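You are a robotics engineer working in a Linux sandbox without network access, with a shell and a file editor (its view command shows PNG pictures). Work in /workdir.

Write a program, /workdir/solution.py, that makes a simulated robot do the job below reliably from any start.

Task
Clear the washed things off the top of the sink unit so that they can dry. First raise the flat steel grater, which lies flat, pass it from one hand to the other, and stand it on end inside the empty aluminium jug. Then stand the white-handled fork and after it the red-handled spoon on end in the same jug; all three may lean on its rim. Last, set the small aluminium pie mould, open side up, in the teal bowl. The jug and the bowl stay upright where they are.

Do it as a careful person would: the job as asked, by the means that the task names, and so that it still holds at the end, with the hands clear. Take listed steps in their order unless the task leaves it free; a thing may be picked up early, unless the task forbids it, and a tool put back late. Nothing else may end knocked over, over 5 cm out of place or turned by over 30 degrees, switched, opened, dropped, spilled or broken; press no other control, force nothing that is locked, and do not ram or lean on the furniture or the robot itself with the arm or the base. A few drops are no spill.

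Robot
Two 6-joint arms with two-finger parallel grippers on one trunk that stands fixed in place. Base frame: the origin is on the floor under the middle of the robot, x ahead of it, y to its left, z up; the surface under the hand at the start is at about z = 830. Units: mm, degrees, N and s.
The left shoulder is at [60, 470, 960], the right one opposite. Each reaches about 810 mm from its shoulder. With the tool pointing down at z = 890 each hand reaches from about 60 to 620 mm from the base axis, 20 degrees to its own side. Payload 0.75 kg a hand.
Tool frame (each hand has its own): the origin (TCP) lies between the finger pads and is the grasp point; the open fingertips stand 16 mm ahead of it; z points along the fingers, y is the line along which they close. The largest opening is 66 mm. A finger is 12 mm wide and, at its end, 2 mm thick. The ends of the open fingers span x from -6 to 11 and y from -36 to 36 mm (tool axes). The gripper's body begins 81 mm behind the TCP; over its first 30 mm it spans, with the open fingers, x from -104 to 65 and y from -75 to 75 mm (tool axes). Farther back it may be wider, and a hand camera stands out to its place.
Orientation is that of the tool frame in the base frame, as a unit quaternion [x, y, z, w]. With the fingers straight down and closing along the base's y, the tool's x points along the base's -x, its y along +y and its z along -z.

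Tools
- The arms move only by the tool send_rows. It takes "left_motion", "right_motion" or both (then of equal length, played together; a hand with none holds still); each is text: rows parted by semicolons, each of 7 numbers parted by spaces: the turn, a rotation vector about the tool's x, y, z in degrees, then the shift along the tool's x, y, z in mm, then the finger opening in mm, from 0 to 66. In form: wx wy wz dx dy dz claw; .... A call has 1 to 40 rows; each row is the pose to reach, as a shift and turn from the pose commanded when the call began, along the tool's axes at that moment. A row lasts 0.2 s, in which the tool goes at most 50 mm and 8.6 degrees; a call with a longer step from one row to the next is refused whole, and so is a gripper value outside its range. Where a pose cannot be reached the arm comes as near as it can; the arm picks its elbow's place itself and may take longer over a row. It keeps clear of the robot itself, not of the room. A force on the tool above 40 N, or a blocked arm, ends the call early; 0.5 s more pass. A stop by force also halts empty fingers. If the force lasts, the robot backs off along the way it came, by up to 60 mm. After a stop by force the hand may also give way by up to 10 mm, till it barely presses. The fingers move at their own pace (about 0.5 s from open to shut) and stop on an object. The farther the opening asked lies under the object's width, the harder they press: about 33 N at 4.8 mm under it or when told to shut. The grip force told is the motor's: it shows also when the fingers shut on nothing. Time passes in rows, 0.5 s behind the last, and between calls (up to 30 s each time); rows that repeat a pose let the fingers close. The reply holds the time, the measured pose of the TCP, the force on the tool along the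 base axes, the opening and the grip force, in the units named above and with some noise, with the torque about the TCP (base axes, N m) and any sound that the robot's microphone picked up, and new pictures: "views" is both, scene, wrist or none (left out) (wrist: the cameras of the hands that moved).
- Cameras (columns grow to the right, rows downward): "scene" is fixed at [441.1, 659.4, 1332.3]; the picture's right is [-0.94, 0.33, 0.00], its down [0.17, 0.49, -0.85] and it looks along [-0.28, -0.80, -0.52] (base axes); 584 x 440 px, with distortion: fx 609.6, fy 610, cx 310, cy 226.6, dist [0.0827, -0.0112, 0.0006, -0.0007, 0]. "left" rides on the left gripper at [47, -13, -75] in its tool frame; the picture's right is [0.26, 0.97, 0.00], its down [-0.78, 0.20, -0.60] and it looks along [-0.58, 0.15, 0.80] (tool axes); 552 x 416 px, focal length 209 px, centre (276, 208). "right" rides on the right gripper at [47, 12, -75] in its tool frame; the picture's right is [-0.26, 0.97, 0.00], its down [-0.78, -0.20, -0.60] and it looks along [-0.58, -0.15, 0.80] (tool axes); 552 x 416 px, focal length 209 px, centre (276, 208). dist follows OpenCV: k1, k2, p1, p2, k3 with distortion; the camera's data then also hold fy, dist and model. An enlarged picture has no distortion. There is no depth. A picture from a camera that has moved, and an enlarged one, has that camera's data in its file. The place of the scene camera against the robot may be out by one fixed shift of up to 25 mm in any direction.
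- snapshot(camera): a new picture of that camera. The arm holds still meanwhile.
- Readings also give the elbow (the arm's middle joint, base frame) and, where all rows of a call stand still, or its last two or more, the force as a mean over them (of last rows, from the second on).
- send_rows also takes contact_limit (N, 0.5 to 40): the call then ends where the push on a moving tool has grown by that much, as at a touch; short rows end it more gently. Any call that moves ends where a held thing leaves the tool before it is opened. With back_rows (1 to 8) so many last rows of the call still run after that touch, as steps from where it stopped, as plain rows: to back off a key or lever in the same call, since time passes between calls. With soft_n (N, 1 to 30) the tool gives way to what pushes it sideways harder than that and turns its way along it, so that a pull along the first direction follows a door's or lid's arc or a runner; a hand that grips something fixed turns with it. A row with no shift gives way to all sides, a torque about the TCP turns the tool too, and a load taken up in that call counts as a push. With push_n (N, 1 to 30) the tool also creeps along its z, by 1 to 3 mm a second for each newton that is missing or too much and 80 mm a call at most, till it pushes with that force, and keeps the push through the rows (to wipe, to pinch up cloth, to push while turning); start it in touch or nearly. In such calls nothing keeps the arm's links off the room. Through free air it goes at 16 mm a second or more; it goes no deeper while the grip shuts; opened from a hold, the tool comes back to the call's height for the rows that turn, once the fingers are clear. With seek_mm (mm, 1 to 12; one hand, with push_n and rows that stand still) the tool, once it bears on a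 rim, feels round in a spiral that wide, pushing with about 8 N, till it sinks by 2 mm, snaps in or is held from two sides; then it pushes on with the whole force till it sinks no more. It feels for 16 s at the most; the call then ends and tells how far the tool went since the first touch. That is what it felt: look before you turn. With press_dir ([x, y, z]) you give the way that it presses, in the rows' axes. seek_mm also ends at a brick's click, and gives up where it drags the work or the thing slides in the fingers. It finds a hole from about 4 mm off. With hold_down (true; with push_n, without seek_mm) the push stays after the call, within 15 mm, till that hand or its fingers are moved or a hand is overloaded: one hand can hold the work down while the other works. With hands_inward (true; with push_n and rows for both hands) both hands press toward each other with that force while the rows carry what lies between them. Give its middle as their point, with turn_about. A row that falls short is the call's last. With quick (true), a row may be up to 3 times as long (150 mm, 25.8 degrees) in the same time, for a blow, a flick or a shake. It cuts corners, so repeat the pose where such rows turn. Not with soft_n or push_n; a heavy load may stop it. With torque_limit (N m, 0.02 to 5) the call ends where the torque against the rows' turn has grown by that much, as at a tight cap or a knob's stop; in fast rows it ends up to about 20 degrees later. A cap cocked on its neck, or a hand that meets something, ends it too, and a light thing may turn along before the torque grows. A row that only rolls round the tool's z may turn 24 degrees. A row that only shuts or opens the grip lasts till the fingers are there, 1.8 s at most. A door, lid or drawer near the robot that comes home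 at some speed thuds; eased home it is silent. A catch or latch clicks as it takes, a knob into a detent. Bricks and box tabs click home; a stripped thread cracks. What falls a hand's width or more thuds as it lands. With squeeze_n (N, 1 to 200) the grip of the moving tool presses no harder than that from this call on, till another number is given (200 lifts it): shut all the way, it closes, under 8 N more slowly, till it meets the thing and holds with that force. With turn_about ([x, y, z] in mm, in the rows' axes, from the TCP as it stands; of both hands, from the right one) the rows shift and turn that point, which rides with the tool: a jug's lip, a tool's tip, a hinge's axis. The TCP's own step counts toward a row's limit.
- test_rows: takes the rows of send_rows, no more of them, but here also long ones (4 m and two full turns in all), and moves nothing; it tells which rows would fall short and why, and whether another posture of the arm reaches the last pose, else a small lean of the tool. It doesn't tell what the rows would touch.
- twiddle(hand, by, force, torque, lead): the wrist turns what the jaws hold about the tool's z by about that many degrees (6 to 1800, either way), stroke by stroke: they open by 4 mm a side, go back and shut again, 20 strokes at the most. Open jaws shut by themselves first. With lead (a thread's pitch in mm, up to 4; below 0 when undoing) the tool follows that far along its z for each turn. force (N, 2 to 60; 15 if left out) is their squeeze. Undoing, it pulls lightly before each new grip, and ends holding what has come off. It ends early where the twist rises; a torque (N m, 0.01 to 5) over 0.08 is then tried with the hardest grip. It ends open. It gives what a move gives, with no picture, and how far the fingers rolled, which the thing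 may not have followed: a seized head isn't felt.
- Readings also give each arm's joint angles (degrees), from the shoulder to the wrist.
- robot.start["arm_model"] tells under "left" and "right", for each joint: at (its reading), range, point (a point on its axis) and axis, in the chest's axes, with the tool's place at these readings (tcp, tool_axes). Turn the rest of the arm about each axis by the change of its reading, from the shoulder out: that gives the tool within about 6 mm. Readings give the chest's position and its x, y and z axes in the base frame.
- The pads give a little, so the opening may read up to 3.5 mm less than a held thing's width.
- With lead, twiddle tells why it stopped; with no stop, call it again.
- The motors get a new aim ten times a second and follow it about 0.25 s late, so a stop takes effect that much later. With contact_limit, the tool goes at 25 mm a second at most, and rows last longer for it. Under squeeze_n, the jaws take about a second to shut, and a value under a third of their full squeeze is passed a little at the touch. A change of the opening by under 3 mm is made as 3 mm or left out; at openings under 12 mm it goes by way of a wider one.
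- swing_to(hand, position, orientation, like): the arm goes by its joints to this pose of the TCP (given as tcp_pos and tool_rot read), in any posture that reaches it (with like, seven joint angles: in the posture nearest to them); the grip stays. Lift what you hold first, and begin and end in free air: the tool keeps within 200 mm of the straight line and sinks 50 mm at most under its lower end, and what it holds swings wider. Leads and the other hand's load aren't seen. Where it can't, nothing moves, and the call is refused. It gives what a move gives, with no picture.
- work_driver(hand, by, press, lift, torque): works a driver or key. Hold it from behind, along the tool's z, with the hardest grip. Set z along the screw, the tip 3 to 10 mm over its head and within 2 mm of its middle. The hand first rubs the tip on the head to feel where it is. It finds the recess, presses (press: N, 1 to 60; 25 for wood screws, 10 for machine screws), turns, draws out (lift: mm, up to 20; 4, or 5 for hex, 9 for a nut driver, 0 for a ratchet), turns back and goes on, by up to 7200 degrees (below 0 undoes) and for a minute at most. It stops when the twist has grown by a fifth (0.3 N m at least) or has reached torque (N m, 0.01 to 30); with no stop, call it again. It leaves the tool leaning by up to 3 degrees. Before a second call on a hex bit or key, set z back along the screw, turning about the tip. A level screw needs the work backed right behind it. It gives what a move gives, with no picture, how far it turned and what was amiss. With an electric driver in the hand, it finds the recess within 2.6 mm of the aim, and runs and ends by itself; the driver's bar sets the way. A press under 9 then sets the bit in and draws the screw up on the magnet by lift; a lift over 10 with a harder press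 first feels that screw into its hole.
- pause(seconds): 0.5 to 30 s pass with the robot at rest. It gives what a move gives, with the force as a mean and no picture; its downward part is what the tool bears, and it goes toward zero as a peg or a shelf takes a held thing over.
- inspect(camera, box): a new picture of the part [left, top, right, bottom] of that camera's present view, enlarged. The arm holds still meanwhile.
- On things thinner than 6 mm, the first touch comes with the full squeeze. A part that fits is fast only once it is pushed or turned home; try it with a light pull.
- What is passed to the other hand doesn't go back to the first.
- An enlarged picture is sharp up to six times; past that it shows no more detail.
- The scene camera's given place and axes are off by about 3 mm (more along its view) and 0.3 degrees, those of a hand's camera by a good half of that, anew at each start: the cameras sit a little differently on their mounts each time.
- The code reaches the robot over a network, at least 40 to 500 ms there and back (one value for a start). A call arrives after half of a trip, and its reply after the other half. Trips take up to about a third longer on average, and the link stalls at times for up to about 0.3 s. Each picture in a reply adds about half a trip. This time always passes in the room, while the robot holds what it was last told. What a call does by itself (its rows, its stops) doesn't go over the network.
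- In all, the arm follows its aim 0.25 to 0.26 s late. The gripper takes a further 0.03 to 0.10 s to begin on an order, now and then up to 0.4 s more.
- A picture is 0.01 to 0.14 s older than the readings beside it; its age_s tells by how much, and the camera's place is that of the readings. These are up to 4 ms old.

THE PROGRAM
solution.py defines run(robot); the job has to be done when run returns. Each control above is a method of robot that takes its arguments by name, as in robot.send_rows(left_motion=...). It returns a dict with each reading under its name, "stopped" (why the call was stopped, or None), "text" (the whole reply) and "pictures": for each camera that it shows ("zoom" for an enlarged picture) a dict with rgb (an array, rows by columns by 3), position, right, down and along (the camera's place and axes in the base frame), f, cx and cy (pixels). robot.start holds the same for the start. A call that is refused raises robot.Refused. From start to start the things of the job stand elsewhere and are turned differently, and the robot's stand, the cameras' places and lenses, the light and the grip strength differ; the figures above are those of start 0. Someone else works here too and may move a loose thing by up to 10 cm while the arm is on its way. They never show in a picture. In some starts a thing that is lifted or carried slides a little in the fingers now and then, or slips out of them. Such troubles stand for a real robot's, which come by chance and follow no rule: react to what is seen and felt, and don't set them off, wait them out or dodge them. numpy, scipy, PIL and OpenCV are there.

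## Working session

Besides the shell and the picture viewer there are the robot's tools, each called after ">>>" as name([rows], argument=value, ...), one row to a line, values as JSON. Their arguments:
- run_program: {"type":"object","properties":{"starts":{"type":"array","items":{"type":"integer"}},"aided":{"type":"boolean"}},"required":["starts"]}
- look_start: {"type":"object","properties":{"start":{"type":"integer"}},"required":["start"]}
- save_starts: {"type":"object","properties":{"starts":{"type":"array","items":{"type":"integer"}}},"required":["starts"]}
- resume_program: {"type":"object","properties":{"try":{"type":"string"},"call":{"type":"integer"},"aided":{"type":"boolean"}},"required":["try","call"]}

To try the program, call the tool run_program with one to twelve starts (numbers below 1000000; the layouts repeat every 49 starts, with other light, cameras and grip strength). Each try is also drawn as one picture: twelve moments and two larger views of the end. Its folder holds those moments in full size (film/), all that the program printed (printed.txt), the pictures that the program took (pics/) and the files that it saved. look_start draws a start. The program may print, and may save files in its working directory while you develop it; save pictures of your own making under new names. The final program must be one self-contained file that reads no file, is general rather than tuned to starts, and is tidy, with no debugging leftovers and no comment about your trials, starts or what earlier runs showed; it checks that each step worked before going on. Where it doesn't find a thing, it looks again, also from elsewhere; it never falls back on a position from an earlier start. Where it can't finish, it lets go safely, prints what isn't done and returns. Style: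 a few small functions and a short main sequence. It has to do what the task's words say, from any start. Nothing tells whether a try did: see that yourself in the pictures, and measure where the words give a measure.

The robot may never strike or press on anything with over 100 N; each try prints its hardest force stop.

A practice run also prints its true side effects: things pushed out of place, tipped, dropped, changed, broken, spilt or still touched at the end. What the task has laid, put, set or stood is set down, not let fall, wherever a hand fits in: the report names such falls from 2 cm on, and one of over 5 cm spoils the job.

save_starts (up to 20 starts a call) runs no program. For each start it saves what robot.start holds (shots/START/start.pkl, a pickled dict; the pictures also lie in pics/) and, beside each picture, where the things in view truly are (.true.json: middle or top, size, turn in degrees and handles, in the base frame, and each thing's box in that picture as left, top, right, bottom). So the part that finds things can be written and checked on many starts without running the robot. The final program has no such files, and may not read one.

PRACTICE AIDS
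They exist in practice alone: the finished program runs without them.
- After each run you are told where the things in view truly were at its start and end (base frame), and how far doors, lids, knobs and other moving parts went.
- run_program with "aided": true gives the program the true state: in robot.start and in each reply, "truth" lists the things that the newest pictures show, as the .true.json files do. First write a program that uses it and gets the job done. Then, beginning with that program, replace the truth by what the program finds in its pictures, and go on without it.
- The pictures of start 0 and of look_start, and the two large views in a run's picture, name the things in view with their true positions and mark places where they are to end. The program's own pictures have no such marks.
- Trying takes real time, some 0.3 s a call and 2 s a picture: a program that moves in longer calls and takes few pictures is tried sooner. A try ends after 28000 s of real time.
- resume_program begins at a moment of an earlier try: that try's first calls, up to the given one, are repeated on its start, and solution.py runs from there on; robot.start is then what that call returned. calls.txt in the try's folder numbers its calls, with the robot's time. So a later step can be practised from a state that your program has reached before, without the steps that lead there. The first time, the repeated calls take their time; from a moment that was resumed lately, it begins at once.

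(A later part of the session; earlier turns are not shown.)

```bash
cd /workdir; cat src/p1_kin.py src/p2_see.py
```

```text
"""Stands the grater, the fork and the spoon in the jug and sets the pie mould in the bowl.

The hand cameras first survey the top. As the things' shapes are known, the same pictures tell
how far each joint's reading is off, so all later poses are true ones. Units: mm and degrees.
"""
import heapq
import itertools
from dataclasses import dataclass

import cv2
import numpy as np
from scipy import fft, ndimage
from scipy.optimize import least_squares
from scipy.spatial.distance import cdist
from scipy.spatial.transform import Rotation

# ---------------------------------------------------------------- geometry and kinematics

X, Y, Z = np.eye(3)
TOP = 830.0                                   # height of the sink unit's top
SIDE = {'left': 1, 'right': -1}
UPPER_ARM, FOREARM, HAND, KINK = 305.9, 300.0, 199.8, 11.3
JOINT_LOW = np.array([-20, -70, 22, -160, 14, -168])    # joint ranges, less a safe margin
JOINT_HIGH = np.array([110, 64, 160, 160, 119, 168])
DOWN = np.diag([-1.0, 1, -1, 1])              # the tool pointing down, closing along y


class Trouble(Exception):
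    """A step could not be done as planned."""


def shift(x=0.0, y=0.0, z=0.0):
    return np.array([[1, 0, 0, x], [0, 1, 0, y], [0, 0, 1, z], [0, 0, 0, 1.0]])


def turn(axis, degrees):
    """A turn about axis 0, 1 or 2 (x, y or z)."""
    c, s = np.cos(np.radians(degrees)), np.sin(np.radians(degrees))
    i, j = (axis + 1) % 3, (axis + 2) % 3
    T = np.eye(4)
    T[i, i], T[i, j], T[j, i], T[j, j] = c, -s, s, c
    return T


def pose_of(twist):
    """The pose given by a rotation vector and a shift."""
    T = shift(*twist[3:])
    T[:3, :3] = Rotation.from_rotvec(twist[:3], degrees=True).as_matrix()
    return T


def twist_of(T):
    return np.r_[Rotation.from_matrix(T[:3, :3]).as_rotvec(degrees=True), T[:3, 3]]


def apply(T, points):
    return np.asarray(points) @ T[:3, :3].T + T[:3, 3]


inv, norm = np.linalg.inv, np.linalg.norm


def forearm_pose(hand, q):
    """The frame at the wrist's centre whose x runs along the forearm."""
    s = SIDE[hand]
    return (shift(60, 470 * s, 960) @ turn(2, -s * q[0]) @ turn(1, q[1] + KINK) @ shift(z=UPPER_ARM)
            @ turn(1, q[2] - 90 - KINK) @ shift(x=FOREARM))


def tool_pose(hand, q):
    s = SIDE[hand]
    return (forearm_pose(hand, q) @ turn(0, -s * q[3]) @ turn(1, q[4]) @ turn(0, -s * q[5])
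            @ turn(1, 90) @ shift(z=HAND))


def joints_for(hand, T):
    """The joint angles that put the tool at T, or None where that is out of easy reach."""
    s = SIDE[hand]
    v = T[:3, 3] - HAND * T[:3, 2] - [60, 470 * s, 960]
    d = norm(v)
    if not 100 < d < UPPER_ARM + FOREARM - 1:
        return None
    heading, rise = np.degrees([np.arctan2(v[1], v[0]), np.arcsin(v[2] / d)])
    lift, droop = np.degrees(np.arccos([(UPPER_ARM**2 + d * d - FOREARM**2) / (2 * UPPER_ARM * d),
                                        (FOREARM**2 + d * d - UPPER_ARM**2) / (2 * FOREARM * d)]))
    shoulder = 90 - rise - lift - KINK
    M = turn(1, rise - droop) @ turn(2, -heading) @ T @ turn(1, -90)
    roll, pitch, spin = np.degrees([np.arctan2(M[1, 0], -M[2, 0]), np.arccos(np.clip(M[0, 0], -1, 1)),
                                    np.arctan2(M[0, 1], M[0, 2])])
    return np.array([-s * heading, shoulder, droop - rise + 90 - shoulder, -s * roll, pitch, -s * spin])


def joint_margin(q):
    """How many degrees the joints stay inside their ranges."""
    return -99.0 if q is None else min((q - JOINT_LOW).min(), (JOINT_HIGH - q).min())


# ---------------------------------------------------------------- the things' shapes
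# A shape is a list of edge samples: a point and the normals of the two faces that meet there.
# A sample lies on the outline where its first face looks at the camera and the second away.

def box(length, width, height, x=0.0, z=0.0):
    half, samples = np.array([length, width, height]) / 2, []
    for a, b in itertools.permutations(np.r_[np.eye(3), -np.eye(3)], 2):
        along = np.cross(a, b)
        count = int(6 + abs(along) @ half / 6) if along.any() else 0
        samples += [[(a + b + along * ((2 * i + 1) / count - 1)) * half + [x, 0, z + half[2]], a, b]
                    for i in range(count)]
    return np.array(samples)


def ring(length, width, z, x=0.0, outward=1, taper=9.0):
    c, s = np.cos(np.arange(36) * np.pi / 18), np.sin(np.arange(36) * np.pi / 18)
    points = np.c_[x + c * length / 2, s * width / 2, z + 0 * c]
    normals = np.c_[c * width, s * length, 0 * c] / np.hypot(c * width, s * length)[:, None]
    return np.stack([points, np.tile(Z, (36, 1)), outward * normals - taper * Z], 1)


def corner(side):
    """The near left corner of a flat square."""
    return np.array([[side / 2 * out + t * np.cross(Z, out), Z, out - 9 * Z]
                     for out in (-X, Y) for t in np.linspace(-side / 2, side / 2, 18)])


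CUES = {'bright': lambda r, g, b: np.log(r + g + b + 0.2),
        'any': lambda r, g, b: 2 * np.log(r + g + b + 0.6),
        'white': lambda r, g, b: np.minimum(r, b),
        'red': lambda r, g, b: 1.5 * np.maximum(r - np.maximum(g, b), 0),
        'teal': lambda r, g, b: 2 * np.maximum(np.minimum(g, b) - r, 0)}


@dataclass(eq=False)
class Thing:
    name: str
    cue: str                    # in which the body stands out
    body: np.ndarray
    tail: np.ndarray = None     # a head, loop or handle on the x side, which tells how the thing is turned
    ends: tuple = None          # of a long thing, along its x
    width: float = 0            # at which it is gripped
    pose: np.ndarray = None     # its origin is under the middle of its body
    lost: bool = True           # it has to be looked for


def make_things():
    return [Thing('board', 'white', corner(140)),
            Thing('jug', 'bright', np.r_[ring(97, 97, 114), ring(86, 86, 114, outward=-1)],
                  np.r_[box(28, 10, 10, x=68, z=92), box(10, 10, 60, x=78, z=40)]),
            Thing('bowl', 'teal', ring(127, 127, 51, taper=0.6)),
            Thing('grater', 'bright', box(140, 48, 10), box(21, 24, 2, x=83, z=4), (-72, 93), 48),
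            Thing('fork', 'white', box(153, 12, 7), box(35, 25, 2, x=91, z=2), (-76, 109), 12),
            Thing('spoon', 'red', box(129, 12, 7), ring(44, 37, 6, x=85), (-65, 107), 12),
            Thing('mould', 'any', ring(60, 60, 23, taper=0.8), width=58)]


# ---------------------------------------------------------------- seeing

FINGERS = np.array([[[0, 158, 280, 148, 188, 416, 0, 416], [281, 153, 552, 245, 552, 416, 298, 416]],       # their outlines in
                    [[0, 137, 224, 133, 76, 416, 0, 416], [331, 163, 552, 245, 552, 416, 374, 416]]])       # the left picture
AREA = np.array([[215, -600], [570, 300]])      # the part of the top on which things may lie
ERRORS = np.array([1, 1, 1, 2.5, 2.5, 2.5, 0.2, 0.2, 0.2, 1.5, 1.5, 2.5])       # usual sizes of an arm's errors
ROUGH, LEVEL = np.array([2, 2, 10, 10, 10, 8]), np.array([0.3, 0.3, 10, 10, 10, 1])     # freedoms of a fit


class View:
    """A picture from an arm's camera."""

    def __init__(self, arm, picture):
        self.arm, self.readings, self.rgb = arm, arm.readings, picture['rgb']
        self.focal, self.centre = picture['f'], np.array([picture['cx'], picture['cy']])
        told = shift(*picture['position'])
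        told[:3, :3] = np.c_[picture['right'], picture['down'], picture['along']]
        self.mount = inv(tool_pose(arm.name, self.readings)) @ told
        fingers = np.int32(FINGERS[0] + (FINGERS[1] - FINGERS[0]) * (arm.gap - 11) / 55).reshape(2, 4, 2)
        free = cv2.fillPoly(np.ones(self.rgb.shape[:2], 'f4'), fingers, 0)[:, ::SIDE[arm.name]]
        self.free, self.cues = cv2.erode(free, np.ones((5, 5))), {}
        for ball in moved(inv(self.mount) @ arm.hold, bulk(arm.held)) if arm.held else ():
            cv2.circle(self.free, np.int32(self.pixels(ball[:3])).tolist(), int(self.focal * ball[3] / norm(ball[:3])), 0, -1)

    def camera(self, errors=None):
        errors = self.arm.errors if errors is None else errors
        return tool_pose(self.arm.name, self.readings + errors[:6]) @ self.mount @ pose_of(errors[6:])

    def cue(self, name):
        if name not in self.cues:
            colours = cv2.GaussianBlur(self.rgb.astype('f4') / 255, (0, 0), 0.7)
            self.cues[name] = CUES[name](*np.moveaxis(colours, 2, 0))
        return self.cues[name]

    def pixels(self, points):
        """Where points given in the camera's axes show in the picture."""
        return self.centre + self.focal * points[..., :2] / np.maximum(points[..., 2:], 1)


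def sample(image, pixels):
    return ndimage.map_coordinates(image, [pixels[..., 1], pixels[..., 0]], order=1)


def outline(shape, eye):
    """The points and tangents of the samples that make the outline as seen from eye."""
    facing = np.einsum('ikj,ij->ik', shape[:, 1:], eye - shape[:, 0]) > 0
    shape = shape[facing[:, 0] & ~facing[:, 1]]
    tangents = np.cross(shape[:, 1], shape[:, 2])
    return shape[:, 0], tangents / norm(tangents, axis=1)[:, None]


class Sighting:
    """The edges that a view shows within reach mm of a thing's outline at a pose, as rays from the camera."""

    def __init__(self, view, thing, pose, reach, tail=False):
        self.view, self.thing, self.pose = view, thing, pose
        relative = inv(view.camera()) @ pose
        self.points, self.tangents = outline(thing.tail if tail else thing.body, inv(relative)[:3, 3])
        seen = apply(relative, self.points)
        at = view.pixels(seen)
        along = view.pixels(apply(relative, self.points + self.tangents)) - at
        across = (along[:, ::-1] * [-1, 1] / (norm(along, axis=1)[:, None] + 1e-9))[:, None]
        step = np.maximum(reach * view.focal / np.maximum(seen[:, 2], 20), 1.5)[:, None, None] / 8
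        lines = at[:, None] + step * np.arange(-8, 9)[:, None] * across
        cue, half = view.cue('bright' if tail else thing.cue), np.maximum(1, step) * across
        drop = (sample(cue, lines - half) - sample(cue, lines + half)) * np.cos(np.arange(-8, 9) / 9)
        drop = abs(drop) if tail or thing.cue == 'any' else drop
        best = 1 + np.argmax(drop[:, 1:-1], 1)
        before, self.contrast, after = (drop[np.arange(len(drop)), best + k] for k in (-1, 0, 1))
        nudge = np.clip((after - before) / (2 * (2 * self.contrast - before - after) + 1e-9), -1, 1)
        found = at + ((best - 8 + nudge)[:, None, None] * step * across)[:, 0]
        self.rays = np.c_[(found - view.centre) / view.focal, np.ones(len(found))]
        self.shown = sample(view.free, lines).min(1) > 0.9
        self.good = self.shown & (self.contrast > 0.07) & (abs(nudge) < 1)
        self.glare = (sample(view.cue('white'), lines[:, -1]) > 0.75) & (thing.cue != 'any')

    def misses(self, relative):
        """By how much, in units of their noise, the good rays miss the edges at this pose to the camera."""
        normals = np.cross(self.tangents[self.good] @ relative[:3, :3].T, self.rays[self.good])
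        distances = np.sum(apply(relative, self.points[self.good]) * normals, 1) / norm(normals, axis=1)
        return distances / (0.4 + norm(relative[:3, 3]) / 500)

    def fit(self, freedom):
        """Moves the pose onto the edges, each part of its twist by about its freedom, and rates the result."""
        relative = inv(self.view.camera()) @ self.pose
        best = least_squares(lambda v: np.r_[self.misses(relative @ pose_of(v * freedom)), v], np.zeros(6),
                             loss='cauchy', xtol=1e-3, ftol=1e-3, max_nfev=20)
        self.pose = self.pose @ pose_of(best.x * freedom)
        self.good[self.good] = abs(best.fun[:-6]) < 2
        weights = np.maximum(self.tangents @ np.c_[X, -X, Y, -Y], 0) ** 2
        sides = (self.good @ weights + 1e-3) / (weights.sum(0) + 1e-3)
        self.quality = self.good.sum() / max(np.sum(self.good | self.shown & ~self.glare), len(self.good) / 2, 1)
        self.whole, self.pinned = sides.min(), min(sides[:2].max(), sides[2:].max())
        return self


def sight(view, thing, pose, freedom=LEVEL):
    for reach in (7, 4.5, 4):
        sighting = Sighting(view, thing, pose, reach).fit(freedom)
        pose = sighting.pose
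    return sighting


def search(views, thing, area=AREA, scales=(1,)):
    """The pose on the top at which the body's outline best suits some views from above."""
    points, tangents = outline(thing.body, 1e4 * Z)
    height, eye, cell = points[:, 2].max() - 3, views[0].camera()[:3, 3], 2.5
    xs, ys = (low - 75 + cell * np.arange(fft.next_fast_len(int((high - low) / cell) + 60)) for low, high in area.T)
    grid = np.stack(np.broadcast_arrays(xs, ys[:, None], TOP + height), -1)
    power = 1 + (thing.cue == 'any')        # a squared slope is blind to which side is the brighter
    slopes, count = 0, 1.5
    for view in views:
        pixels = view.pixels(apply(inv(view.camera()), grid))
        dy, dx = np.gradient(cv2.GaussianBlur(sample(view.cue(thing.cue), pixels), (0, 0), 0.8))
        free = cv2.erode(sample(view.free, pixels), np.ones((3, 3)))
        slopes, count = slopes + free * ((dx + 1j * dy) / np.sqrt(dx * dx + dy * dy + 0.02)) ** power, count + free
    slopes, found = fft.fft2(slopes / count), []
    for angle, scale in itertools.product(range(0, 180, 4), [1]) if thing.ends else itertools.product([0], scales):
        spin, template = np.exp(1j * np.radians(angle)), np.zeros_like(slopes)
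        cells = np.round(points @ [1, 1j, 0] * spin * scale / cell)
        np.add.at(template, (np.int32(cells.imag), np.int32(cells.real)), (tangents @ [1j, -1, 0] * spin) ** power)
        scores = fft.ifft2(slopes * fft.fft2(template).conj()).real[30:-30, 30:-30]
        place = eye + (grid[30:-30, 30:-30].reshape(-1, 3)[scores.argmax()] - eye) / scale
        found.append((scores.max(), shift(*place - height * Z) @ turn(2, angle)))
    return max(found, key=lambda guess: guess[0])[1]


def level(pose):
    """The nearest pose that lies flat on the top."""
    return shift(*pose[:2, 3], TOP) @ turn(2, np.degrees(np.arctan2(pose[1, 0], pose[0, 0])))


def orient(thing, views):
    """Turns the thing's pose so that its tail lies where the views show edges."""
    def evidence(pose):
        tails = [Sighting(view, thing, pose, 2.5, tail=True) for view in views]
        contrasts = np.concatenate([tail.contrast[tail.shown] for tail in tails])
        return np.mean(np.r_[np.minimum(contrasts, 0.3), [0.15] * 8])

    if thing.tail is not None:
        thing.pose = max((thing.pose @ turn(2, a) for a in range(0, 360, 180 if thing.ends else 6)), key=evidence)


def calibrate(arms, sightings, leniency=3):
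    """Finds the arms' errors and the things' places that best explain the sightings; odd ones count little."""
    things, views = list({s.thing: 0 for s in sightings}), list({s.view: 0 for s in sightings})
    flips = [turn(2, 180 * (s.pose[:3, 0] @ s.thing.pose[:3, 0] < 0)) for s in sightings]

    def unpack(v):
        errors = dict(zip(arms, v[:24].reshape(2, 12) * ERRORS))
        return errors, {t: t.pose @ shift(x, y) @ turn(2, a) for t, (x, y, a) in zip(things, v[24:].reshape(-1, 3))}

    def misses(v):
        errors, poses = unpack(v)
        cameras = {view: inv(view.camera(errors[view.arm])) for view in views}
        parts = [s.misses(cameras[s.view] @ poses[s.thing] @ flip) / 3 for s, flip in zip(sightings, flips)]
        sizes = [part @ part / leniency ** 2 + 1e-9 for part in parts]
        return np.concatenate([v[:24], v[24:] / 20] + [p * np.sqrt(np.log1p(k) / k) for p, k in zip(parts, sizes)])

    start = np.r_[np.ravel([arm.errors / ERRORS for arm in arms]), np.zeros(3 * len(things))]
    errors, poses = unpack(least_squares(misses, start, ftol=1e-3, max_nfev=12).x)
    for arm in arms:
        arm.errors = errors[arm]
    for thing in things:
        thing.pose = poses[thing]


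def interpret(arms, things, views):
    """Finds things in the views and calibrates the arms on them."""
    sightings = []
    for thing in things:
        seen = [sight(view, thing, search([view], thing, scales=np.arange(0.88, 1.19, 0.04)), ROUGH) for view in views]
        seen = [s for s in seen if s.quality > 0.65 and s.whole > 0.4]
        agreeing = [[t for t in seen if norm((s.pose - t.pose)[:2, 3]) < 55] for s in seen]
        group = max(agreeing, key=lambda group: sum(s.quality for s in group), default=[])
        if len(group) > 1:
            thing.pose, thing.lost = level(max(group, key=lambda s: s.quality).pose), False
            sightings += group
    for leniency in (30, 8, 3):
        calibrate(arms, sightings, leniency)
    found = [thing for thing in things if not thing.lost]
    sightings = [sight(view, thing, thing.pose) for thing in found for view in views]
    sightings = [s for s in sightings if s.quality > 0.7]
    calibrate(arms, sightings)
    for thing in found:
        orient(thing, views)
    return sightings   #dev
```

```bash
cd /workdir; cat src/p3_arm.py src/p4_plan.py
```

```text
# ---------------------------------------------------------------- one arm

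STICK = np.array([0.13, 0.68, 0.3, 0.1, 0.1, 0.1])      # degrees by which friction holds a joint back
OPEN = 66


class Arm:
    """Moves one arm in true joint angles and makes up for the friction in its joints."""

    def __init__(self, robot, name):
        self.robot, self.name = robot, name
        self.errors = np.zeros(12)      # of the six joint readings and of the camera's mount
        self.lag = np.zeros(6)          # by how much the motors' aim leads the joints
        self.opening = OPEN
        self.held = self.hold = None    # the thing in the hand and its pose in the tool's axes
        self.read(robot.start)
        self.view = View(self, robot.start['pictures'][name])

    def read(self, reply):
        self.readings = np.delete(reply[self.name + '_joint angles'], 2)
        self.gap = reply[self.name + '_finger_gap']

    @property
    def q(self):
        return self.readings + self.errors[:6]

    @property
    def pose(self):
        return tool_pose(self.name, self.q)

    def look(self):
        self.view = View(self, self.robot.snapshot(camera=self.name)['pictures'][self.name])
        return self.view

    def send(self, rows):
        """Raises Trouble where the rows are refused or stopped, or the load is lost."""
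        try:
            reply = self.robot.send_rows(**{self.name + '_motion': ';'.join(rows)})
        except self.robot.Refused as refusal:
            raise Trouble(f'the {self.name} arm refused a move: {refusal}') from None
        self.read(reply)
        thing = self.held
        if thing:
            thing.pose = self.pose @ self.hold
        if reply['stopped']:
            self.lag = np.zeros(6)
        if thing and self.gap < 3:
            self.held, thing.pose, thing.lost = None, level(thing.pose), True
            raise Trouble(f'the {thing.name} slipped out of the {self.name} hand')
        if reply['stopped']:
            raise Trouble(f'the {self.name} arm was {reply["stopped"]}')

    def follow(self, path, opening=None):
        """Runs through a list of joint angles, and brings the fingers evenly to the opening."""
        openings = np.linspace(self.opening, self.opening if opening is None else opening, len(path) + 1)[1:]
        for first in range(0, len(path), 40):
            last, rows = self.q, []
            origin = inv(tool_pose(self.name, self.readings + self.lag))
            for q, self.opening in zip(path[first:first + 40], openings[first:]):
                self.lag = np.where(abs(q - last) > 0.04, STICK * np.sign(q - last), self.lag)
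                twist = twist_of(origin @ tool_pose(self.name, q - self.errors[:6] + self.lag))
                rows.append(' '.join(f'{v:.2f}' for v in (*twist, self.opening)))
                last = q
            self.send(rows)

    def sweep(self, joints_at, pace, opening=None):
        """Eases along the way joints_at(0 to 1); pace 1 is the fastest."""
        poses = [tool_pose(self.name, joints_at(t)) for t in np.linspace(0, 1, 25)]
        steps = np.array([twist_of(inv(a) @ b) for a, b in zip(poses, poses[1:])])
        rows = 24 * max(norm(steps[:, :3], axis=1).max() / 5.6, norm(steps[:, 3:], axis=1).max() / 30)
        t = np.linspace(0, 1, int(1.25 * rows / pace) + 5)
        way = np.cumsum(np.minimum(1, 5 * np.minimum(t, 1 - t)))[1:]
        self.follow([joints_at(t) for t in way / way[-1]], opening)

    def swing(self, goal):
        """Turns all joints evenly to the goal angles."""
        start = self.q
        self.sweep(lambda t: start + t * (goal - start), 0.8 if self.held else 1)

    def slide(self, goal, pace=0.3, opening=None):
        """Moves the tool in a straight line to the goal pose."""
        start = self.pose
        twist = twist_of(inv(start) @ goal)
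        way = [joints_for(self.name, start @ pose_of(t * twist)) for t in np.linspace(0, 1, 21)]
        if min(map(joint_margin, way)) < -8 or abs(np.diff(way, axis=0)).max() > 12:
            raise Trouble(f'the {self.name} arm cannot move straight there')
        self.sweep(lambda t: joints_for(self.name, start @ pose_of(t * twist)), pace, opening)

    def lower(self, goal):
        """Feels its way down to about the goal pose, till the load stands on something."""
        for height, slack in (30, 14), (18, 10), (10, 4), (4, 3), (-2, 3), (-8, 3):
            self.slide(shift(z=height) @ goal, 0.4)
            short = (self.pose - goal)[2, 3] - height
            note('step', height, (self.pose - shift(z=height) @ goal)[:3, 3])  #dev
            if short > slack:
                break
        self.slide(shift(z=max(short - 1, 0)) @ self.pose)      # takes the push off
        if height + short > 28:
            raise Trouble(f'the {self.held.name} caught on something')

    def grip(self, opening):
        """Sets the fingers and waits till they have got there."""
        self.opening = opening
        self.follow([self.q] * 5)


# ---------------------------------------------------------------- keeping clear
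# Balls are rows of x, y, z and radius. Blocks are upright boxes with round corners:
# rows of their middle's x and y, half length, half width, corner radius, bottom and top.

FINGER = np.array([[-3, 1, 13, 3], [8, 1, 13, 3], [-7, 4, -3, 6], [11, 4, -3, 6], [-12, 8, -21, 9],
                   [15, 8, -21, 9], [-16, 12, -41, 13], [17, 12, -41, 13], [0, 12, -64, 20]])
GRIPPER = np.array([[x, y, -88, 13] for x in (-13, 13) for y in range(-63, 64, 21)]
                   + [[-82, 0, -105, 28], [-45, 0, -110, 22], [50, -8, -84, 20], [50, 8, -84, 20],
                      [0, 0, -120, 30], [0, 0, -155, 36], [0, 0, -195, 40]])
TABLE = [0, 0, 2000, 2000, 0, 0, TOP]
UNKNOWN = [[600, 0, 400, 900, 0, 0, 950], [700, -350, 225, 450, 0, 0, 1300],     # before the top has been seen
           [0, -765, 900, 200, 0, 0, 1600]]
FIXTURES = np.array([[298, 276, 0, 0, 80, 0, 1075],         # from the white board: the kettle,
                     [255, 158, 0, 0, 30, 0, 1045],         # its handle
                     [195, 256, 10, 0, 16, 0, 880],         # and its switch,
                     [-79, 0, 9, 900, 0, 0, 837],           # the top's raised front edge,
                     [112, -1, 0, 0, 44, 0, 861],           # the tub,
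                     [232, -74, 0, 112, 42, 0, 981],        # the jars,
                     [289, -91, 92, 220, 20, 1080, 1260],   # the shelf
                     [302, -391, 145, 130, 20, 0, 1600],    # and the walls
                     [0, -509, 900, 180, 20, 0, 1600],
                     [592, 259, 180, 900, 20, 0, 1600]])
SWAY = np.array([9, 9, 7, 5, 5, 3])     # mm that the hand or its load moves for a degree of each joint
ROUND = {'jug': [[0, 49, 945], [68, 17, 935]], 'bowl': [[0, 64, 881]], 'mould': [[0, 31, 853]]}     # x, radius, top


def moved(T, balls):
    return np.c_[apply(T, balls[:, :3]), balls[:, 3]]


def bulk(thing):
    """Balls that fill a thing that can be carried, in its own axes."""
    if not thing.ends:
        return np.array([[x, y, 14, 18] for x in (-11, 11) for y in (-11, 11)])
    xs, wide = np.linspace(thing.ends[0] + 7, thing.ends[1] - 7, 14), thing.width / 2 - 6
    tail = thing.tail[:, 0]
    return np.array([[x, side * (wide if x < tail[:, 0].min() else tail[:, 1].max() - 6), 4, 7]
                     for x in xs for side in (-1, 1)])


def arm_balls(hand, q, opening):
    """The fingers, the gripper and the arm at these joint angles."""
    finger, wrist = FINGER + [0, opening / 2, 0, 0], forearm_pose(hand, q)
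    elbow, shoulder = apply(wrist, -FOREARM * X), np.array([60, 470 * SIDE[hand], 960])
    links = np.r_[np.linspace(wrist[:3, 3], elbow, 7)[1:], np.linspace(elbow, shoulder, 5)[1:]]
    return np.r_[moved(tool_pose(hand, q), np.r_[finger, finger * [1, -1, 1, 1], GRIPPER]), np.c_[links, [38] * 10]]


class Room:
    """What one arm has to keep clear of as things stand now, but for the things and arms to skip."""

    def __init__(self, scene, arm, skip=(), other_goes=()):
        self.arm, self.mishaps, other, board = arm, scene.mishaps, scene.other(arm), scene.board.pose
        blocks = [TABLE] + list(UNKNOWN if board is None else FIXTURES + np.r_[board[:2, 3], [0] * 5])
        balls = [np.zeros((1, 4))] + [arm_balls(other.name, other.q, other.gap)] * (other not in skip)
        balls += [arm_balls(other.name, joints_for(other.name, pose), OPEN) for pose in other_goes]
        for thing in scene.things:
            if thing.pose is None or thing in skip or thing is arm.held or thing is scene.board:
                continue
            if thing.ends:
                balls.append(moved(thing.pose, bulk(thing)))
            else:
                blocks += [[*apply(thing.pose, x * X)[:2], 0, 0, r, 0, top] for x, r, top in ROUND[thing.name]]
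        self.blocks, self.balls = np.array(blocks, float), np.concatenate(balls)
        self.walls = np.where(self.blocks[:, 4] == ROUND['jug'][0][1], 6, np.inf)       # only the jug is hollow
        self.load = moved(arm.hold, bulk(arm.held)) if arm.held else np.zeros((0, 4))

    def gaps(self, balls):
        """The gaps between each of these balls and each obstacle."""
        b = self.blocks
        flat = norm(np.maximum(abs(balls[:, None, :2] - b[:, :2]) - b[:, 2:4], 0), axis=2) - b[:, 4]
        tall = np.maximum(b[:, 5] - balls[:, 2:3], balls[:, 2:3] - b[:, 6])
        flat = np.maximum(flat, -flat - self.walls)
        flat[:, 0] = -99
        to_blocks = np.where((flat > 0) & (tall > 0), np.hypot(flat, tall), np.maximum(flat, tall))
        return np.c_[to_blocks, cdist(balls[:, :3], self.balls[:, :3]) - self.balls[:, 3]] - balls[:, 3:]

    def cost(self, poses, opening=OPEN):
        """How awkward these tool poses are for being near obstacles or the joints' limits; inf if out of the question."""
        joints = [joints_for(self.arm.name, pose) for pose in poses]
        if min(map(joint_margin, joints)) < 0 or abs(np.diff(joints, axis=0)).max(initial=0) > 60:
            return np.inf
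        total = sum(4 * np.exp(-norm((pose - mishap) * [1, 1, 1, 0.03])) for pose in poses for mishap in self.mishaps)
        for q in joints:
            gaps = self.gaps(arm_balls(self.arm.name, q, opening))
            gaps[:2 * len(FINGER), 0] += 20         # the fingertips may touch the top
            if gaps.min() < -3:
                return np.inf
            strain = np.r_[15 - np.minimum(q - JOINT_LOW, JOINT_HIGH - q), 48 - q[2]] / 8
            total += np.sum(np.maximum(np.r_[strain, (22 - gaps.min(1)) / 12, (9 - gaps.min()) / 2], 0) ** 2)
        return total

    def route(self, goal):
        """Joint angles through which the arm and its load get to the goal angles, with as wide a berth as may be."""
        hand, start, random = self.arm.name, self.arm.q, np.random.default_rng(len(self.mishaps))

        def gaps(q):
            return self.gaps(np.r_[arm_balls(hand, q, self.arm.gap), moved(tool_pose(hand, q), self.load)])

        def free(a, b):
            return all((gaps(q) > margins).all() for q in np.linspace(a, b, int(norm((b - a) * SWAY) / 18) + 2)[1:])

        raised = [joints_for(hand, shift(z=z) @ tool_pose(hand, q)) for q in (start, goal) for z in (40, 90, 150)]
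        strewn = start + random.random((120, 1)) * (goal - start) + random.normal(size=(120, 6)) * 120 / SWAY
        for berth in (28, 16):
            margins = np.minimum(np.minimum(gaps(start), gaps(goal)), berth) - 3
            stops = [start, goal] + [q for q in raised + list(strewn) if joint_margin(q) > 0 and free(q, q)]
            way = shortest_way(np.array(stops), free)
            if way is not None:
                return way
        raise Trouble(f'the {hand} arm finds no free way')


def shortest_way(stops, free):
    """The stops by which the first one is joined to the second through free legs, or None."""
    legs, queue, reached = cdist(stops * SWAY, stops * SWAY) + 100, [(0, 0, [0, 0])], set()
    while queue:
        _, length, way = heapq.heappop(queue)
        here = way[-1]
        if here not in reached and free(stops[way[-2]], stops[here]):
            if here == 1:
                return stops[way[2:]]
            reached.add(here)
            for there, leg in enumerate(legs[here]):
                heapq.heappush(queue, (length + leg + legs[there, 1] * (there != 1), length + leg, way + [there]))
    return None


def least(options):
    return min((cost for cost, _ in options), default=np.inf)


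def cheapest(options, what):
    """The best of pairs of a cost and an option."""
    cost, option = min(options, key=lambda pair: pair[0], default=(np.inf, None))
    note('cheapest', what, cost)    #dev
    if cost == np.inf:
        raise Trouble(f'there is no room to {what}')
    return option


# ---------------------------------------------------------------- choosing poses

HOVER = shift(z=-95)            # from a grasp to where the hand looks before it
BACK = shift(z=-60)             # from a grasp to where the open hand is clear
LIFT = shift(z=50)
SECTOR = {'grater': 0, 'fork': 130, 'spoon': -130}      # the side of the jug toward which each thing leans


def spread(thing):
    """The opening at which the fingers go round a thing."""
    return min(thing.width + 18, OPEN)


def grasp_at(x, tilt, roll, height=None):
    """A tool pose in a thing's axes that closes along y; without a height the fingertips touch the top."""
    T = turn(1, tilt) @ DOWN @ turn(2, roll)
    return shift(x, 0, -1 - apply(T, [[-6, 0, 16], [11, 0, 16]])[:, 2].min() if height is None else height) @ T


def tipped(thing, lean):
    """Tips a long thing on to one of its long edges, as a hand that leans sideways does."""
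    return shift(z=thing.width / 2 * abs(np.sin(np.radians(lean)))) @ turn(0, lean)


def end_grasps(thing, height=None):
    """Grasps near an end of a long thing, by which it can be lowered to the bottom of the jug."""
    places = {'grater': [57], 'fork': [-52, -36, 62], 'spoon': [-44, -28, 54]}[thing.name]
    return [grasp_at(x, np.sign(x) * tilt, roll, height) for x in places for tilt in (-10, 5, 20, 35) for roll in (0, 180)]


def stands(scene, arm, thing, grasp):
    """Pairs of a cost and the tool's poses over and in the jug, for a long thing held by this grasp."""
    room, jug, upper = Room(scene, arm, [thing, scene.other(arm)]), scene.jug, int(grasp[0, 3] > 0)
    upright = turn(1, 90 - 180 * upper) @ shift(-thing.ends[1 - upper], 0, -4)
    for aside, facing in itertools.product(range(-40, 41, 20), (0, 180)):
        side = shift(*jug.pose[:2, 3], TOP + 4) @ turn(2, SECTOR[thing.name] + aside)
        standing = side @ shift(20 - thing.width / 4) @ turn(1, 10) @ turn(2, facing) @ upright
        tool, hanging = standing @ grasp, shift(*138 * Z - 8 * side[:3, 0]) @ standing @ grasp
        crowding = (min(room.gaps(moved(standing, bulk(thing)))[:, len(room.blocks):].min(), 0) / 6) ** 2
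        yield (aside / 25) ** 2 + crowding + room.cost([hanging, tool, tool @ BACK], thing.width + 14), (hanging, tool)


def nests(scene, arm, mould, grasp):
    """Pairs of a cost and the tool's poses over and in the bowl, for the mould held by this grasp."""
    room = Room(scene, arm, [mould, scene.bowl, scene.other(arm)])
    for angle in range(0, 360, 20):
        tool = shift(*scene.bowl.pose[:2, 3], TOP + 4) @ turn(2, angle) @ grasp
        yield room.cost([shift(z=70) @ tool, tool, tool @ BACK]), (shift(z=70) @ tool, tool)


def rests(scene, arm, thing, grasp):
    """Pairs of a cost and the tool's poses over and on a free part of the top, for a thing held by this grasp."""
    room, face = Room(scene, arm), FAR_FACE if grasp[2, 2] > 0 else np.eye(4)
    for x, y, angle in itertools.product((30, 80), range(-100, 451, 50), range(0, 360, 45)):
        pose = shift(*scene.board.pose[:2, 3] + [x, y], TOP) @ turn(2, angle) @ face
        if room.gaps(moved(pose, bulk(thing)))[:, 1:].min() > 5:
            yield room.cost([LIFT @ pose @ grasp, pose @ grasp], spread(thing)), (LIFT @ pose @ grasp, pose @ grasp)


FAR_FACE = shift(z=10) @ turn(0, 180)       # of the grater


def meetings(scene, giver, grater, grasp):
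    """Pairs of a cost and a pose in which the grater, held by this grasp, can be passed on."""
    taker = scene.other(giver)
    giving, taking = (Room(scene, arm, [grater, scene.other(arm)]) for arm in (giver, taker))
    for x, y, z, aside in itertools.product((20, 70), (250, 330, 400), (1000, 1050), (-40, -20, 0, 20, 40)):
        pose = shift(*scene.board.pose[:2, 3] + [x, y], z) @ turn(2, aside - 90 * SIDE[giver.name]) @ turn(1, -90)
        cost = giving.cost([pose @ grasp, pose @ grasp @ HOVER])
        if cost < np.inf and giving.gaps(moved(pose, bulk(grater))).min() > 25:
            takes = [pose @ FAR_FACE @ grasp_at(57, 35, roll, 5) for roll in (0, 180)]
            yield cost + (z - 1000) / 100 + min(taking.cost([take @ HOVER, take]) for take in takes), pose


def plan_pick(scene, arms, thing, grasps, sequel):
    """The best arm, grasp and way of tipping for a lying thing; sequel gives the options that follow a grasp."""
    leans = {'grater': (0, -5, 5), 'mould': (0,)}.get(thing.name, (0, -8, 8, -16, 16))
    picks = []
    for arm in arms:
        room = Room(scene, arm, [thing])
        for grasp in grasps:
            tools = [thing.pose @ tipped(thing, lean) @ grasp for lean in leans]
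            costs = [room.cost([tool @ HOVER, tool, LIFT @ tool], spread(thing)) + 3 * (lean / max(*leans, 1)) ** 2
                     for lean, tool in zip(leans, tools)]
            picks.append((min(costs), (arm, grasp, tipped(thing, leans[np.argmin(costs)]))))
    options = [(np.inf, None)]
    for cost, (arm, grasp, tip) in sorted(picks, key=lambda pick: pick[0]):
        if cost < least(options):
            options.append((cost + least(sequel(scene, arm, thing, grasp)), (arm, grasp, tip)))
    return cheapest(options, f'take the {thing.name}')


def outlooks(room, targets, tilt, distance, seen_from=()):
    """Pairs of a cost and a tool pose whose camera sees the target points from about this tilt, and from a new side."""
    arm, view, middle = room.arm, room.arm.view, np.mean(targets, 0)
    for aside, lean, spin, far in itertools.product(range(0, 360, 30), (-15, 0, 15), range(0, 360, 45), (1, 1.25, 1.5)):
        eye = shift(*middle) @ turn(2, aside) @ turn(1, tilt + lean) @ DOWN @ turn(2, spin) @ shift(z=-distance * far)
        pose = eye @ turn(1, 14) @ shift(*-view.mount[:3, 3])
        cost = room.cost([pose]) if pose[0, 3] > 120 else np.inf
        if cost < np.inf:
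            lines = np.linspace(eye[:3, 3], targets, 9)[1:-2].reshape(-1, 3)
            hidden = room.gaps(np.c_[lines, np.full(len(lines), 8)]).min(1).reshape(6, -1).min(0) < 0
            shown = sample(view.free, view.pixels(apply(inv(pose @ view.mount), targets))) * ~hidden
            cost += 20 * (1 - shown.mean()) + (lean / 15) ** 2 + 3 * (far - 1)
            cost += sum(max(200 - norm(eye[:3, 3] - place), 0) / 20 for place in seen_from)
            yield cost + norm((joints_for(arm.name, pose) - arm.q) * SWAY) / 400, (arm, pose)
```

```bash
cd /workdir; cat src/p5_task.py dev/rec.py
```

```text
# ---------------------------------------------------------------- looking

PARK = np.array([20.0, -25, 105, 0, 100, 20])
SURVEY = {'left': [(81, 20, 64, -44, 100, -123), (63, 19, 58, -25, 99, -65), (66, 31, 31, 5, 96, 65),
                   (46, 26, 48, 40, 84, 112), (58, 30, 36, -4, 81, 149)],
          'right': [(83, -2, 106, -52, 73, -123), (50, 12, 67, -40, 108, -71), (53, 22, 55, 24, 95, 112),
                    (33, -6, 109, 45, 39, 127), (26, -19, 107, 25, 61, 115)]}


class Scene:
    """The two arms and what is known of the things."""

    def __init__(self, robot):
        self.arms, self.things = [Arm(robot, name) for name in SIDE], make_things()
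        self.board, self.jug, self.bowl, self.grater, self.fork, self.spoon, self.mould = self.things
        self.mishaps = []       # the tool poses at which something went wrong
        self.passed = False     # the grater has gone from the left hand to the right
        self.before = None      # a view of the jug from before the thing at hand went in

    def other(self, arm):
        return self.arms[arm is self.arms[0]]

    def holder(self, thing):
        return next((arm for arm in self.arms if arm.held is thing), None)

    def travel(self, arm, goal):
        if abs(arm.q - goal).max() > 4:
            for q in Room(self, arm).route(goal):
                arm.swing(q)

    def reach(self, arm, pose):
        self.travel(arm, joints_for(arm.name, pose))


def survey(scene):
    """Finds the things and calibrates the arms."""
    views = []
    for arm in scene.arms:
        scene.travel(arm, PARK)
    for arm in scene.arms:
        for q in SURVEY[arm.name]:
            arm.swing(np.array(q))
            views.append(arm.look())
        arm.swing(PARK)
    interpret(scene.arms, scene.things[:-1], views)
    scene.mould.pose, scene.mould.lost = search(views, scene.mould), False
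    note('errors', scene.arms[0].errors, scene.arms[1].errors)   #dev
    for thing in scene.things: compare(thing)   #dev
    for thing in scene.things:
        find(scene, thing)


def confirm(view, thing, slack=0):
    """Makes sure that the view shows a thing at its pose, and corrects that where it is off by more than the slack."""
    seen = sight(view, thing, thing.pose)
    note('confirm', thing.name, seen.quality * 10, seen.pinned * 10, (seen.pose - thing.pose)[:3, 3])  #dev
    compare(thing)  #dev
    thing.lost = seen.quality < 0.5 or seen.pinned < 0.3
    if thing.lost:
        raise Trouble(f'the {thing.name} is not where it should be')
    offset = (seen.pose - thing.pose)[:2, 3]
    if norm(offset) > slack:
        thing.pose = level(seen.pose) if thing.ends else shift(*offset) @ thing.pose


def find(scene, thing):
    """Looks for a lost thing from above, round its last place and then all over the top, till two views agree."""
    if not thing.lost:
        return
    views, areas = [], [np.array([[AREA[0, 0], y - 200], [AREA[1, 0], y + 200]]) for y in (-400, -150, 100)]
    if thing.pose is not None:
        areas = [np.clip(thing.pose[:2, 3] + [[-150], [150]], *AREA)] * 2 + areas
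    for area in np.repeat(areas, 2, 0):
        targets = np.r_[area.mean(0), TOP] + 130 * np.array([X, -X, Y, -Y, 0 * X])
        eyes = [view.camera()[:3, 3] for view in views]
        rooms = [Room(scene, arm) for arm in scene.arms if arm.held in (None, scene.mould)]
        arm, pose = cheapest([way for room in rooms for way in outlooks(room, targets, 15, 260, eyes)], 'look round')
        scene.reach(arm, pose)
        views.append(arm.look())
        guess = search(views, thing, area)
        seen = [sight(view, thing, guess) for view in views]
        note('find', thing.name, guess[:2, 3], *[np.array([s.quality, s.whole]) * 10 for s in seen])  #dev
        seen = [s for s in seen if s.quality > 0.65 and s.pinned > 0.4]
        if len(seen) > 1 and max(s.whole for s in seen) > 0.4:
            thing.pose, thing.lost = level(max(seen, key=lambda s: s.quality + s.whole).pose), False
            orient(thing, views)
            compare(thing)  #dev
            return
    raise Trouble(f'the {thing.name} is nowhere to be seen')


def mouth(view, jug):
    """What a view shows inside the jug's rim."""
    spots = [[x, y, 114] for x, y in itertools.product(range(-40, 41, 2), repeat=2) if np.hypot(x, y) < 41]
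    pixels = view.pixels(apply(inv(view.camera()) @ jug.pose, spots))
    return np.array([sample(view.cue(name), pixels) for name in ('bright', 'red')])


# ---------------------------------------------------------------- handling

def close_on(arm, thing, grasp):
    arm.grip(0)
    note('gap', thing.name, arm.gap)  #dev
    if abs(arm.gap + 1.5 - thing.width) > 4.5 + thing.width / 12:
        raise Trouble(f'the {arm.name} hand missed the {thing.name}')
    arm.held, arm.hold = thing, inv(grasp)


def release(arm):
    """Lets go and draws the hand back."""
    arm.held = None
    arm.grip(min(max(arm.gap + 15, 26), OPEN))
    arm.slide(arm.pose @ BACK)
    arm.grip(OPEN)


def pick(scene, thing, arms, grasps, sequel):
    """Takes a lying thing with one of the arms and lifts it; returns that arm."""
    find(scene, thing)
    thing.lost = True       # till the hand sees it from close by
    for arm in scene.arms:
        scene.travel(arm, PARK)
    arm, grasp, tip = plan_pick(scene, arms, thing, grasps, sequel)
    note('pick', arm.name, twist_of(grasp), twist_of(tip))  #dev
    scene.reach(arm, thing.pose @ tip @ grasp @ HOVER)
    confirm(arm.look(), thing)
    beside = np.eye(4) if thing.ends else shift(*grasp[:2, 0] * np.copysign(22, grasp[2, 0] + 1e-6))
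    arm.slide(thing.pose @ beside @ tip @ grasp @ shift(z=-28), 0.4, min(spread(thing) + 10, OPEN))
    confirm(arm.look(), thing)
    goal = thing.pose @ tip @ grasp
    if thing.ends:
        sink = (spread(thing) - thing.width) / 2 * abs(tip[2, 1])       # as leaning fingers close
        touch = shift(z=sink - 2.5) @ goal
        arm.slide(touch, 0.2, spread(thing))
        note('touch', (arm.pose - touch)[:3, 3])  #dev
        arm.slide(shift(z=max((arm.pose - touch)[2, 3], 0) - sink) @ arm.pose, opening=thing.width + 3)
    else:       # the mould's rim fits the fingers more easily from the side
        arm.slide(thing.pose @ beside @ grasp, 0.2)
        arm.slide(goal, 0.2)
    close_on(arm, thing, grasp)
    arm.slide(LIFT @ goal)
    peek(arm); compare(thing, arm)  #dev
    return arm


def pass_on(scene, giver):
    """Passes the grater to the other hand."""
    taker, grater = scene.other(giver), scene.grater
    scene.reach(giver, cheapest(meetings(scene, giver, grater, inv(giver.hold)), 'pass the grater') @ inv(giver.hold))
    room = Room(scene, taker, [grater])
    grasp = cheapest([(room.cost([grater.pose @ grasp @ HOVER, grater.pose @ grasp])
                       + least(stands(scene, taker, grater, grasp)), grasp)
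                      for grasp in FAR_FACE @ end_grasps(grater, 5)], 'take the grater over')
    scene.reach(taker, grater.pose @ grasp @ HOVER)
    peek(taker); compare(grater, giver)  #dev
    taker.slide(grater.pose @ grasp @ shift(z=-28), 0.4)
    taker.slide(grater.pose @ grasp, 0.2)
    close_on(taker, grater, grasp)
    scene.passed = True
    release(giver)
    peek(taker); compare(grater, taker)  #dev


def set_down(arm, over, goal):
    """Lowers the load from one pose to the other and lets it go; where it catches, it is lifted again."""
    try:
        arm.lower(goal)
    except Trouble:
        arm.slide(over)
        raise
    peek(arm); compare(arm.held, arm)  #dev
    release(arm)


def stand(scene, arm):
    """Stands the thing that the arm holds in the jug, while the other hand's camera watches."""
    thing, watcher, jug = arm.held, scene.other(arm), scene.jug
    find(scene, jug)
    over, goal = cheapest(stands(scene, arm, thing, inv(arm.hold)), f'stand the {thing.name} in the jug')
    targets = np.r_[apply(jug.pose, jug.body[:36:9, 0]), moved(over @ arm.hold, bulk(thing))[::6, :3]]
    room = Room(scene, watcher, other_goes=[over, goal, goal @ BACK])
    scene.reach(*cheapest(outlooks(room, targets, 50, 210), 'watch the jug'))
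    scene.before, place = watcher.look(), jug.pose
    scene.reach(arm, over)
    confirm(watcher.look(), jug, slack=6)
    compare(thing, arm); note('null', 100 * np.mean(abs(mouth(watcher.view, jug) - mouth(scene.before, jug)).max(0) > 0.25))  #dev
    set_down(arm, over, shift(*(jug.pose - place)[:2, 3]) @ goal)


def check_jug(scene, thing):
    """Makes sure that the thing now shows in the jug."""
    watcher = scene.before.arm
    scene.travel(scene.other(watcher), PARK)
    scene.travel(watcher, scene.before.readings + watcher.errors[:6])
    change = abs(mouth(watcher.look(), scene.jug) - mouth(scene.before, scene.jug)).max(0)
    note('change', thing.name, np.mean(change > 0.25) * 100); compare(thing); compare(scene.jug)  #dev
    scene.before = None
    if np.mean(change > 0.25) < 0.02:
        thing.pose, thing.lost = level(thing.pose), True
        raise Trouble(f'the {thing.name} does not show in the jug')


# ---------------------------------------------------------------- the job

def take_grater(scene, grater):
    """Gets the grater into the right hand by way of the left."""
    left, right = scene.arms
    if scene.passed and not right.held:
        scene.passed = False        # should the right hand not get it back, it is raised and passed anew
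        pick(scene, grater, [right], end_grasps(grater), stands)
        scene.passed = True
    if not scene.holder(grater):
        grasps = [grasp_at(*how) for how in itertools.product((-48, -35, -15, 5), (-15, 0, 10, 20, 30), (0, 180))]
        pick(scene, grater, [left], grasps, meetings)
    if left.held:
        pass_on(scene, left)
    return right


def take_utensil(scene, thing):
    return scene.holder(thing) or pick(scene, thing, scene.arms, end_grasps(thing), stands)


def put_in_jug(scene, thing):
    if scene.holder(thing) or scene.before is None:
        stand(scene, (take_grater if thing is scene.grater else take_utensil)(scene, thing))
    check_jug(scene, thing)


def put_in_bowl(scene, mould):
    find(scene, scene.bowl)
    find(scene, mould)
    if not scene.holder(mould) and norm((mould.pose - scene.bowl.pose)[:2, 3]) < 30:
        return
    grasps = [turn(2, angle) @ grasp_at(0, tilt, 0, 26) for angle in range(0, 360, 20) for tilt in (-15, 0, 15)]
    arm = scene.holder(mould) or pick(scene, mould, scene.arms[1:], grasps, nests)
    over, goal = cheapest(nests(scene, arm, mould, inv(arm.hold)), 'set the mould in the bowl')
    scene.reach(arm, over)
    place = scene.bowl.pose
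    confirm(arm.look(), scene.bowl)
    set_down(arm, over, shift(*(scene.bowl.pose - place)[:2, 3]) @ goal)
    confirm(arm.look(), mould)


def clear_hands(scene):
    for arm in scene.arms:
        if arm.held:
            over, goal = cheapest(rests(scene, arm, arm.held, inv(arm.hold)), f'put the {arm.held.name} down')
            scene.reach(arm, over)
            set_down(arm, over, goal)
        scene.travel(arm, PARK)


def attempt(scene, step, *things):
    """Tries a step till it works, each time with the empty hands open and off the top; tells whether it did."""
    for _ in range(6):
        try:
            for arm in scene.arms:
                if not arm.held and arm.pose[2, 3] < TOP + 40:
                    release(arm)
                elif not arm.held and arm.opening < OPEN:
                    arm.grip(OPEN)
            step(scene, *things)
            return True
        except Trouble as trouble:
            print(f'Trouble: {trouble}')
            note('TROUBLE', trouble); peek(scene.arms[0]); peek(scene.arms[1]); [compare(t) for t in scene.things[1:]]  #dev
            scene.mishaps += [arm.pose for arm in scene.arms]
    return False


def run(robot):
    scene = Scene(robot)
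    steps = [(put_in_jug, scene.grater), (put_in_jug, scene.fork), (put_in_jug, scene.spoon), (put_in_bowl, scene.mould)]
    if attempt(scene, survey):
        while steps and attempt(scene, *steps[0]):
            steps.pop(0)
    attempt(scene, clear_hands)
    print('Not put away: ' + ', '.join(thing.name for _, thing in steps) if steps else 'All put away.')


import pickle as _pickle, signal as _signal, time as _time
_TRUTH = {}
_NAMES = {'flat grater': 'grater', 'fork': 'fork', 'spoon': 'spoon', 'pie mould': 'mould', 'bowl': 'bowl', 'aluminium jug': 'jug'}
def _keep(r):
    for t in r.get('truth') or []:
        if t['name'] in _NAMES: _TRUTH[_NAMES[t['name']]] = dict(t, call=_LOG.n)
class _Rec:
    def __init__(s, robot):
        s._r = robot; s.start = robot.start; s.Refused = robot.Refused; s.f = open('log.pkl', 'wb'); s.n = 0
        _pickle.dump(('start', {}, dict(robot.start)), s.f); _keep(robot.start)
    def __getattr__(s, k):
        def call(**a):
            r = getattr(s._r, k)(**a); s.n += 1; _LOG.n = s.n; _keep(r); _LOG.t = r.get('t', _LOG.t)
            if r.get('stopped'): note('STOPPED', r['stopped'])
            _pickle.dump((k, a, dict(r)), s.f); s.f.flush(); return r
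        return call
class _LOG:
    f = None; n = 0; t = 0; states = None; scene = None
def note(*a):
    if _LOG.f is None: _LOG.f = open('log.txt', 'w', buffering=1)
    print('[%d t%.0f]' % (_LOG.n, _LOG.t), *[np.round(v, 1).tolist() if isinstance(v, (np.ndarray, np.floating, float)) else v for v in a], file=_LOG.f)
def truth_pose(name):
    return shift(*_TRUTH[name]['centre'][:2], TOP)
def compare(thing, arm=None):
    t = _TRUTH.get(thing.name)
    if t is None or thing.pose is None: return note('  ?', thing.name, None if thing.pose is None else thing.pose[:3, 3])
    mid = {'jug': [18, 0, 58], 'bowl': [0, 0, 25], 'mould': [0, 0, 12]}.get(thing.name) or [sum(thing.ends) / 2, 0, 4]
    note('  true', thing.name, 'age', _LOG.n - t['call'], t['centre'], 'yaw', t['yaw'], 'tilt', t['tilt'], 'z', t['foot_top_z'], 'est-true', apply(thing.pose, mid) - t['centre'])
_Scene = Scene
class Scene(_Scene):
    def __init__(s, robot):
        _Scene.__init__(s, robot); _LOG.scene = s
_look = Arm.look
def _look_and_keep(arm):
    view = _look(arm); s = _LOG.scene
    if _LOG.states is None: _LOG.states = open('states.pkl', 'wb')
    _pickle.dump(dict(call=_LOG.n, arm=arm.name, things={t.name: t.pose for t in s.things},
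                      arms={a.name: dict(errors=a.errors, readings=a.readings, gap=a.gap, held=a.held and a.held.name, hold=a.hold) for a in s.arms}), _LOG.states)
    _LOG.states.flush(); return view
Arm.look = _look_and_keep
def peek(arm):
    keep = arm.view; arm.look(); arm.view = keep
_run = run
def run(robot):
    def _late(*a):
        raise SystemExit('watchdog')
    _signal.signal(_signal.SIGALRM, _late)
    _signal.alarm(WATCHDOG)
    return _run(_Rec(robot))
```

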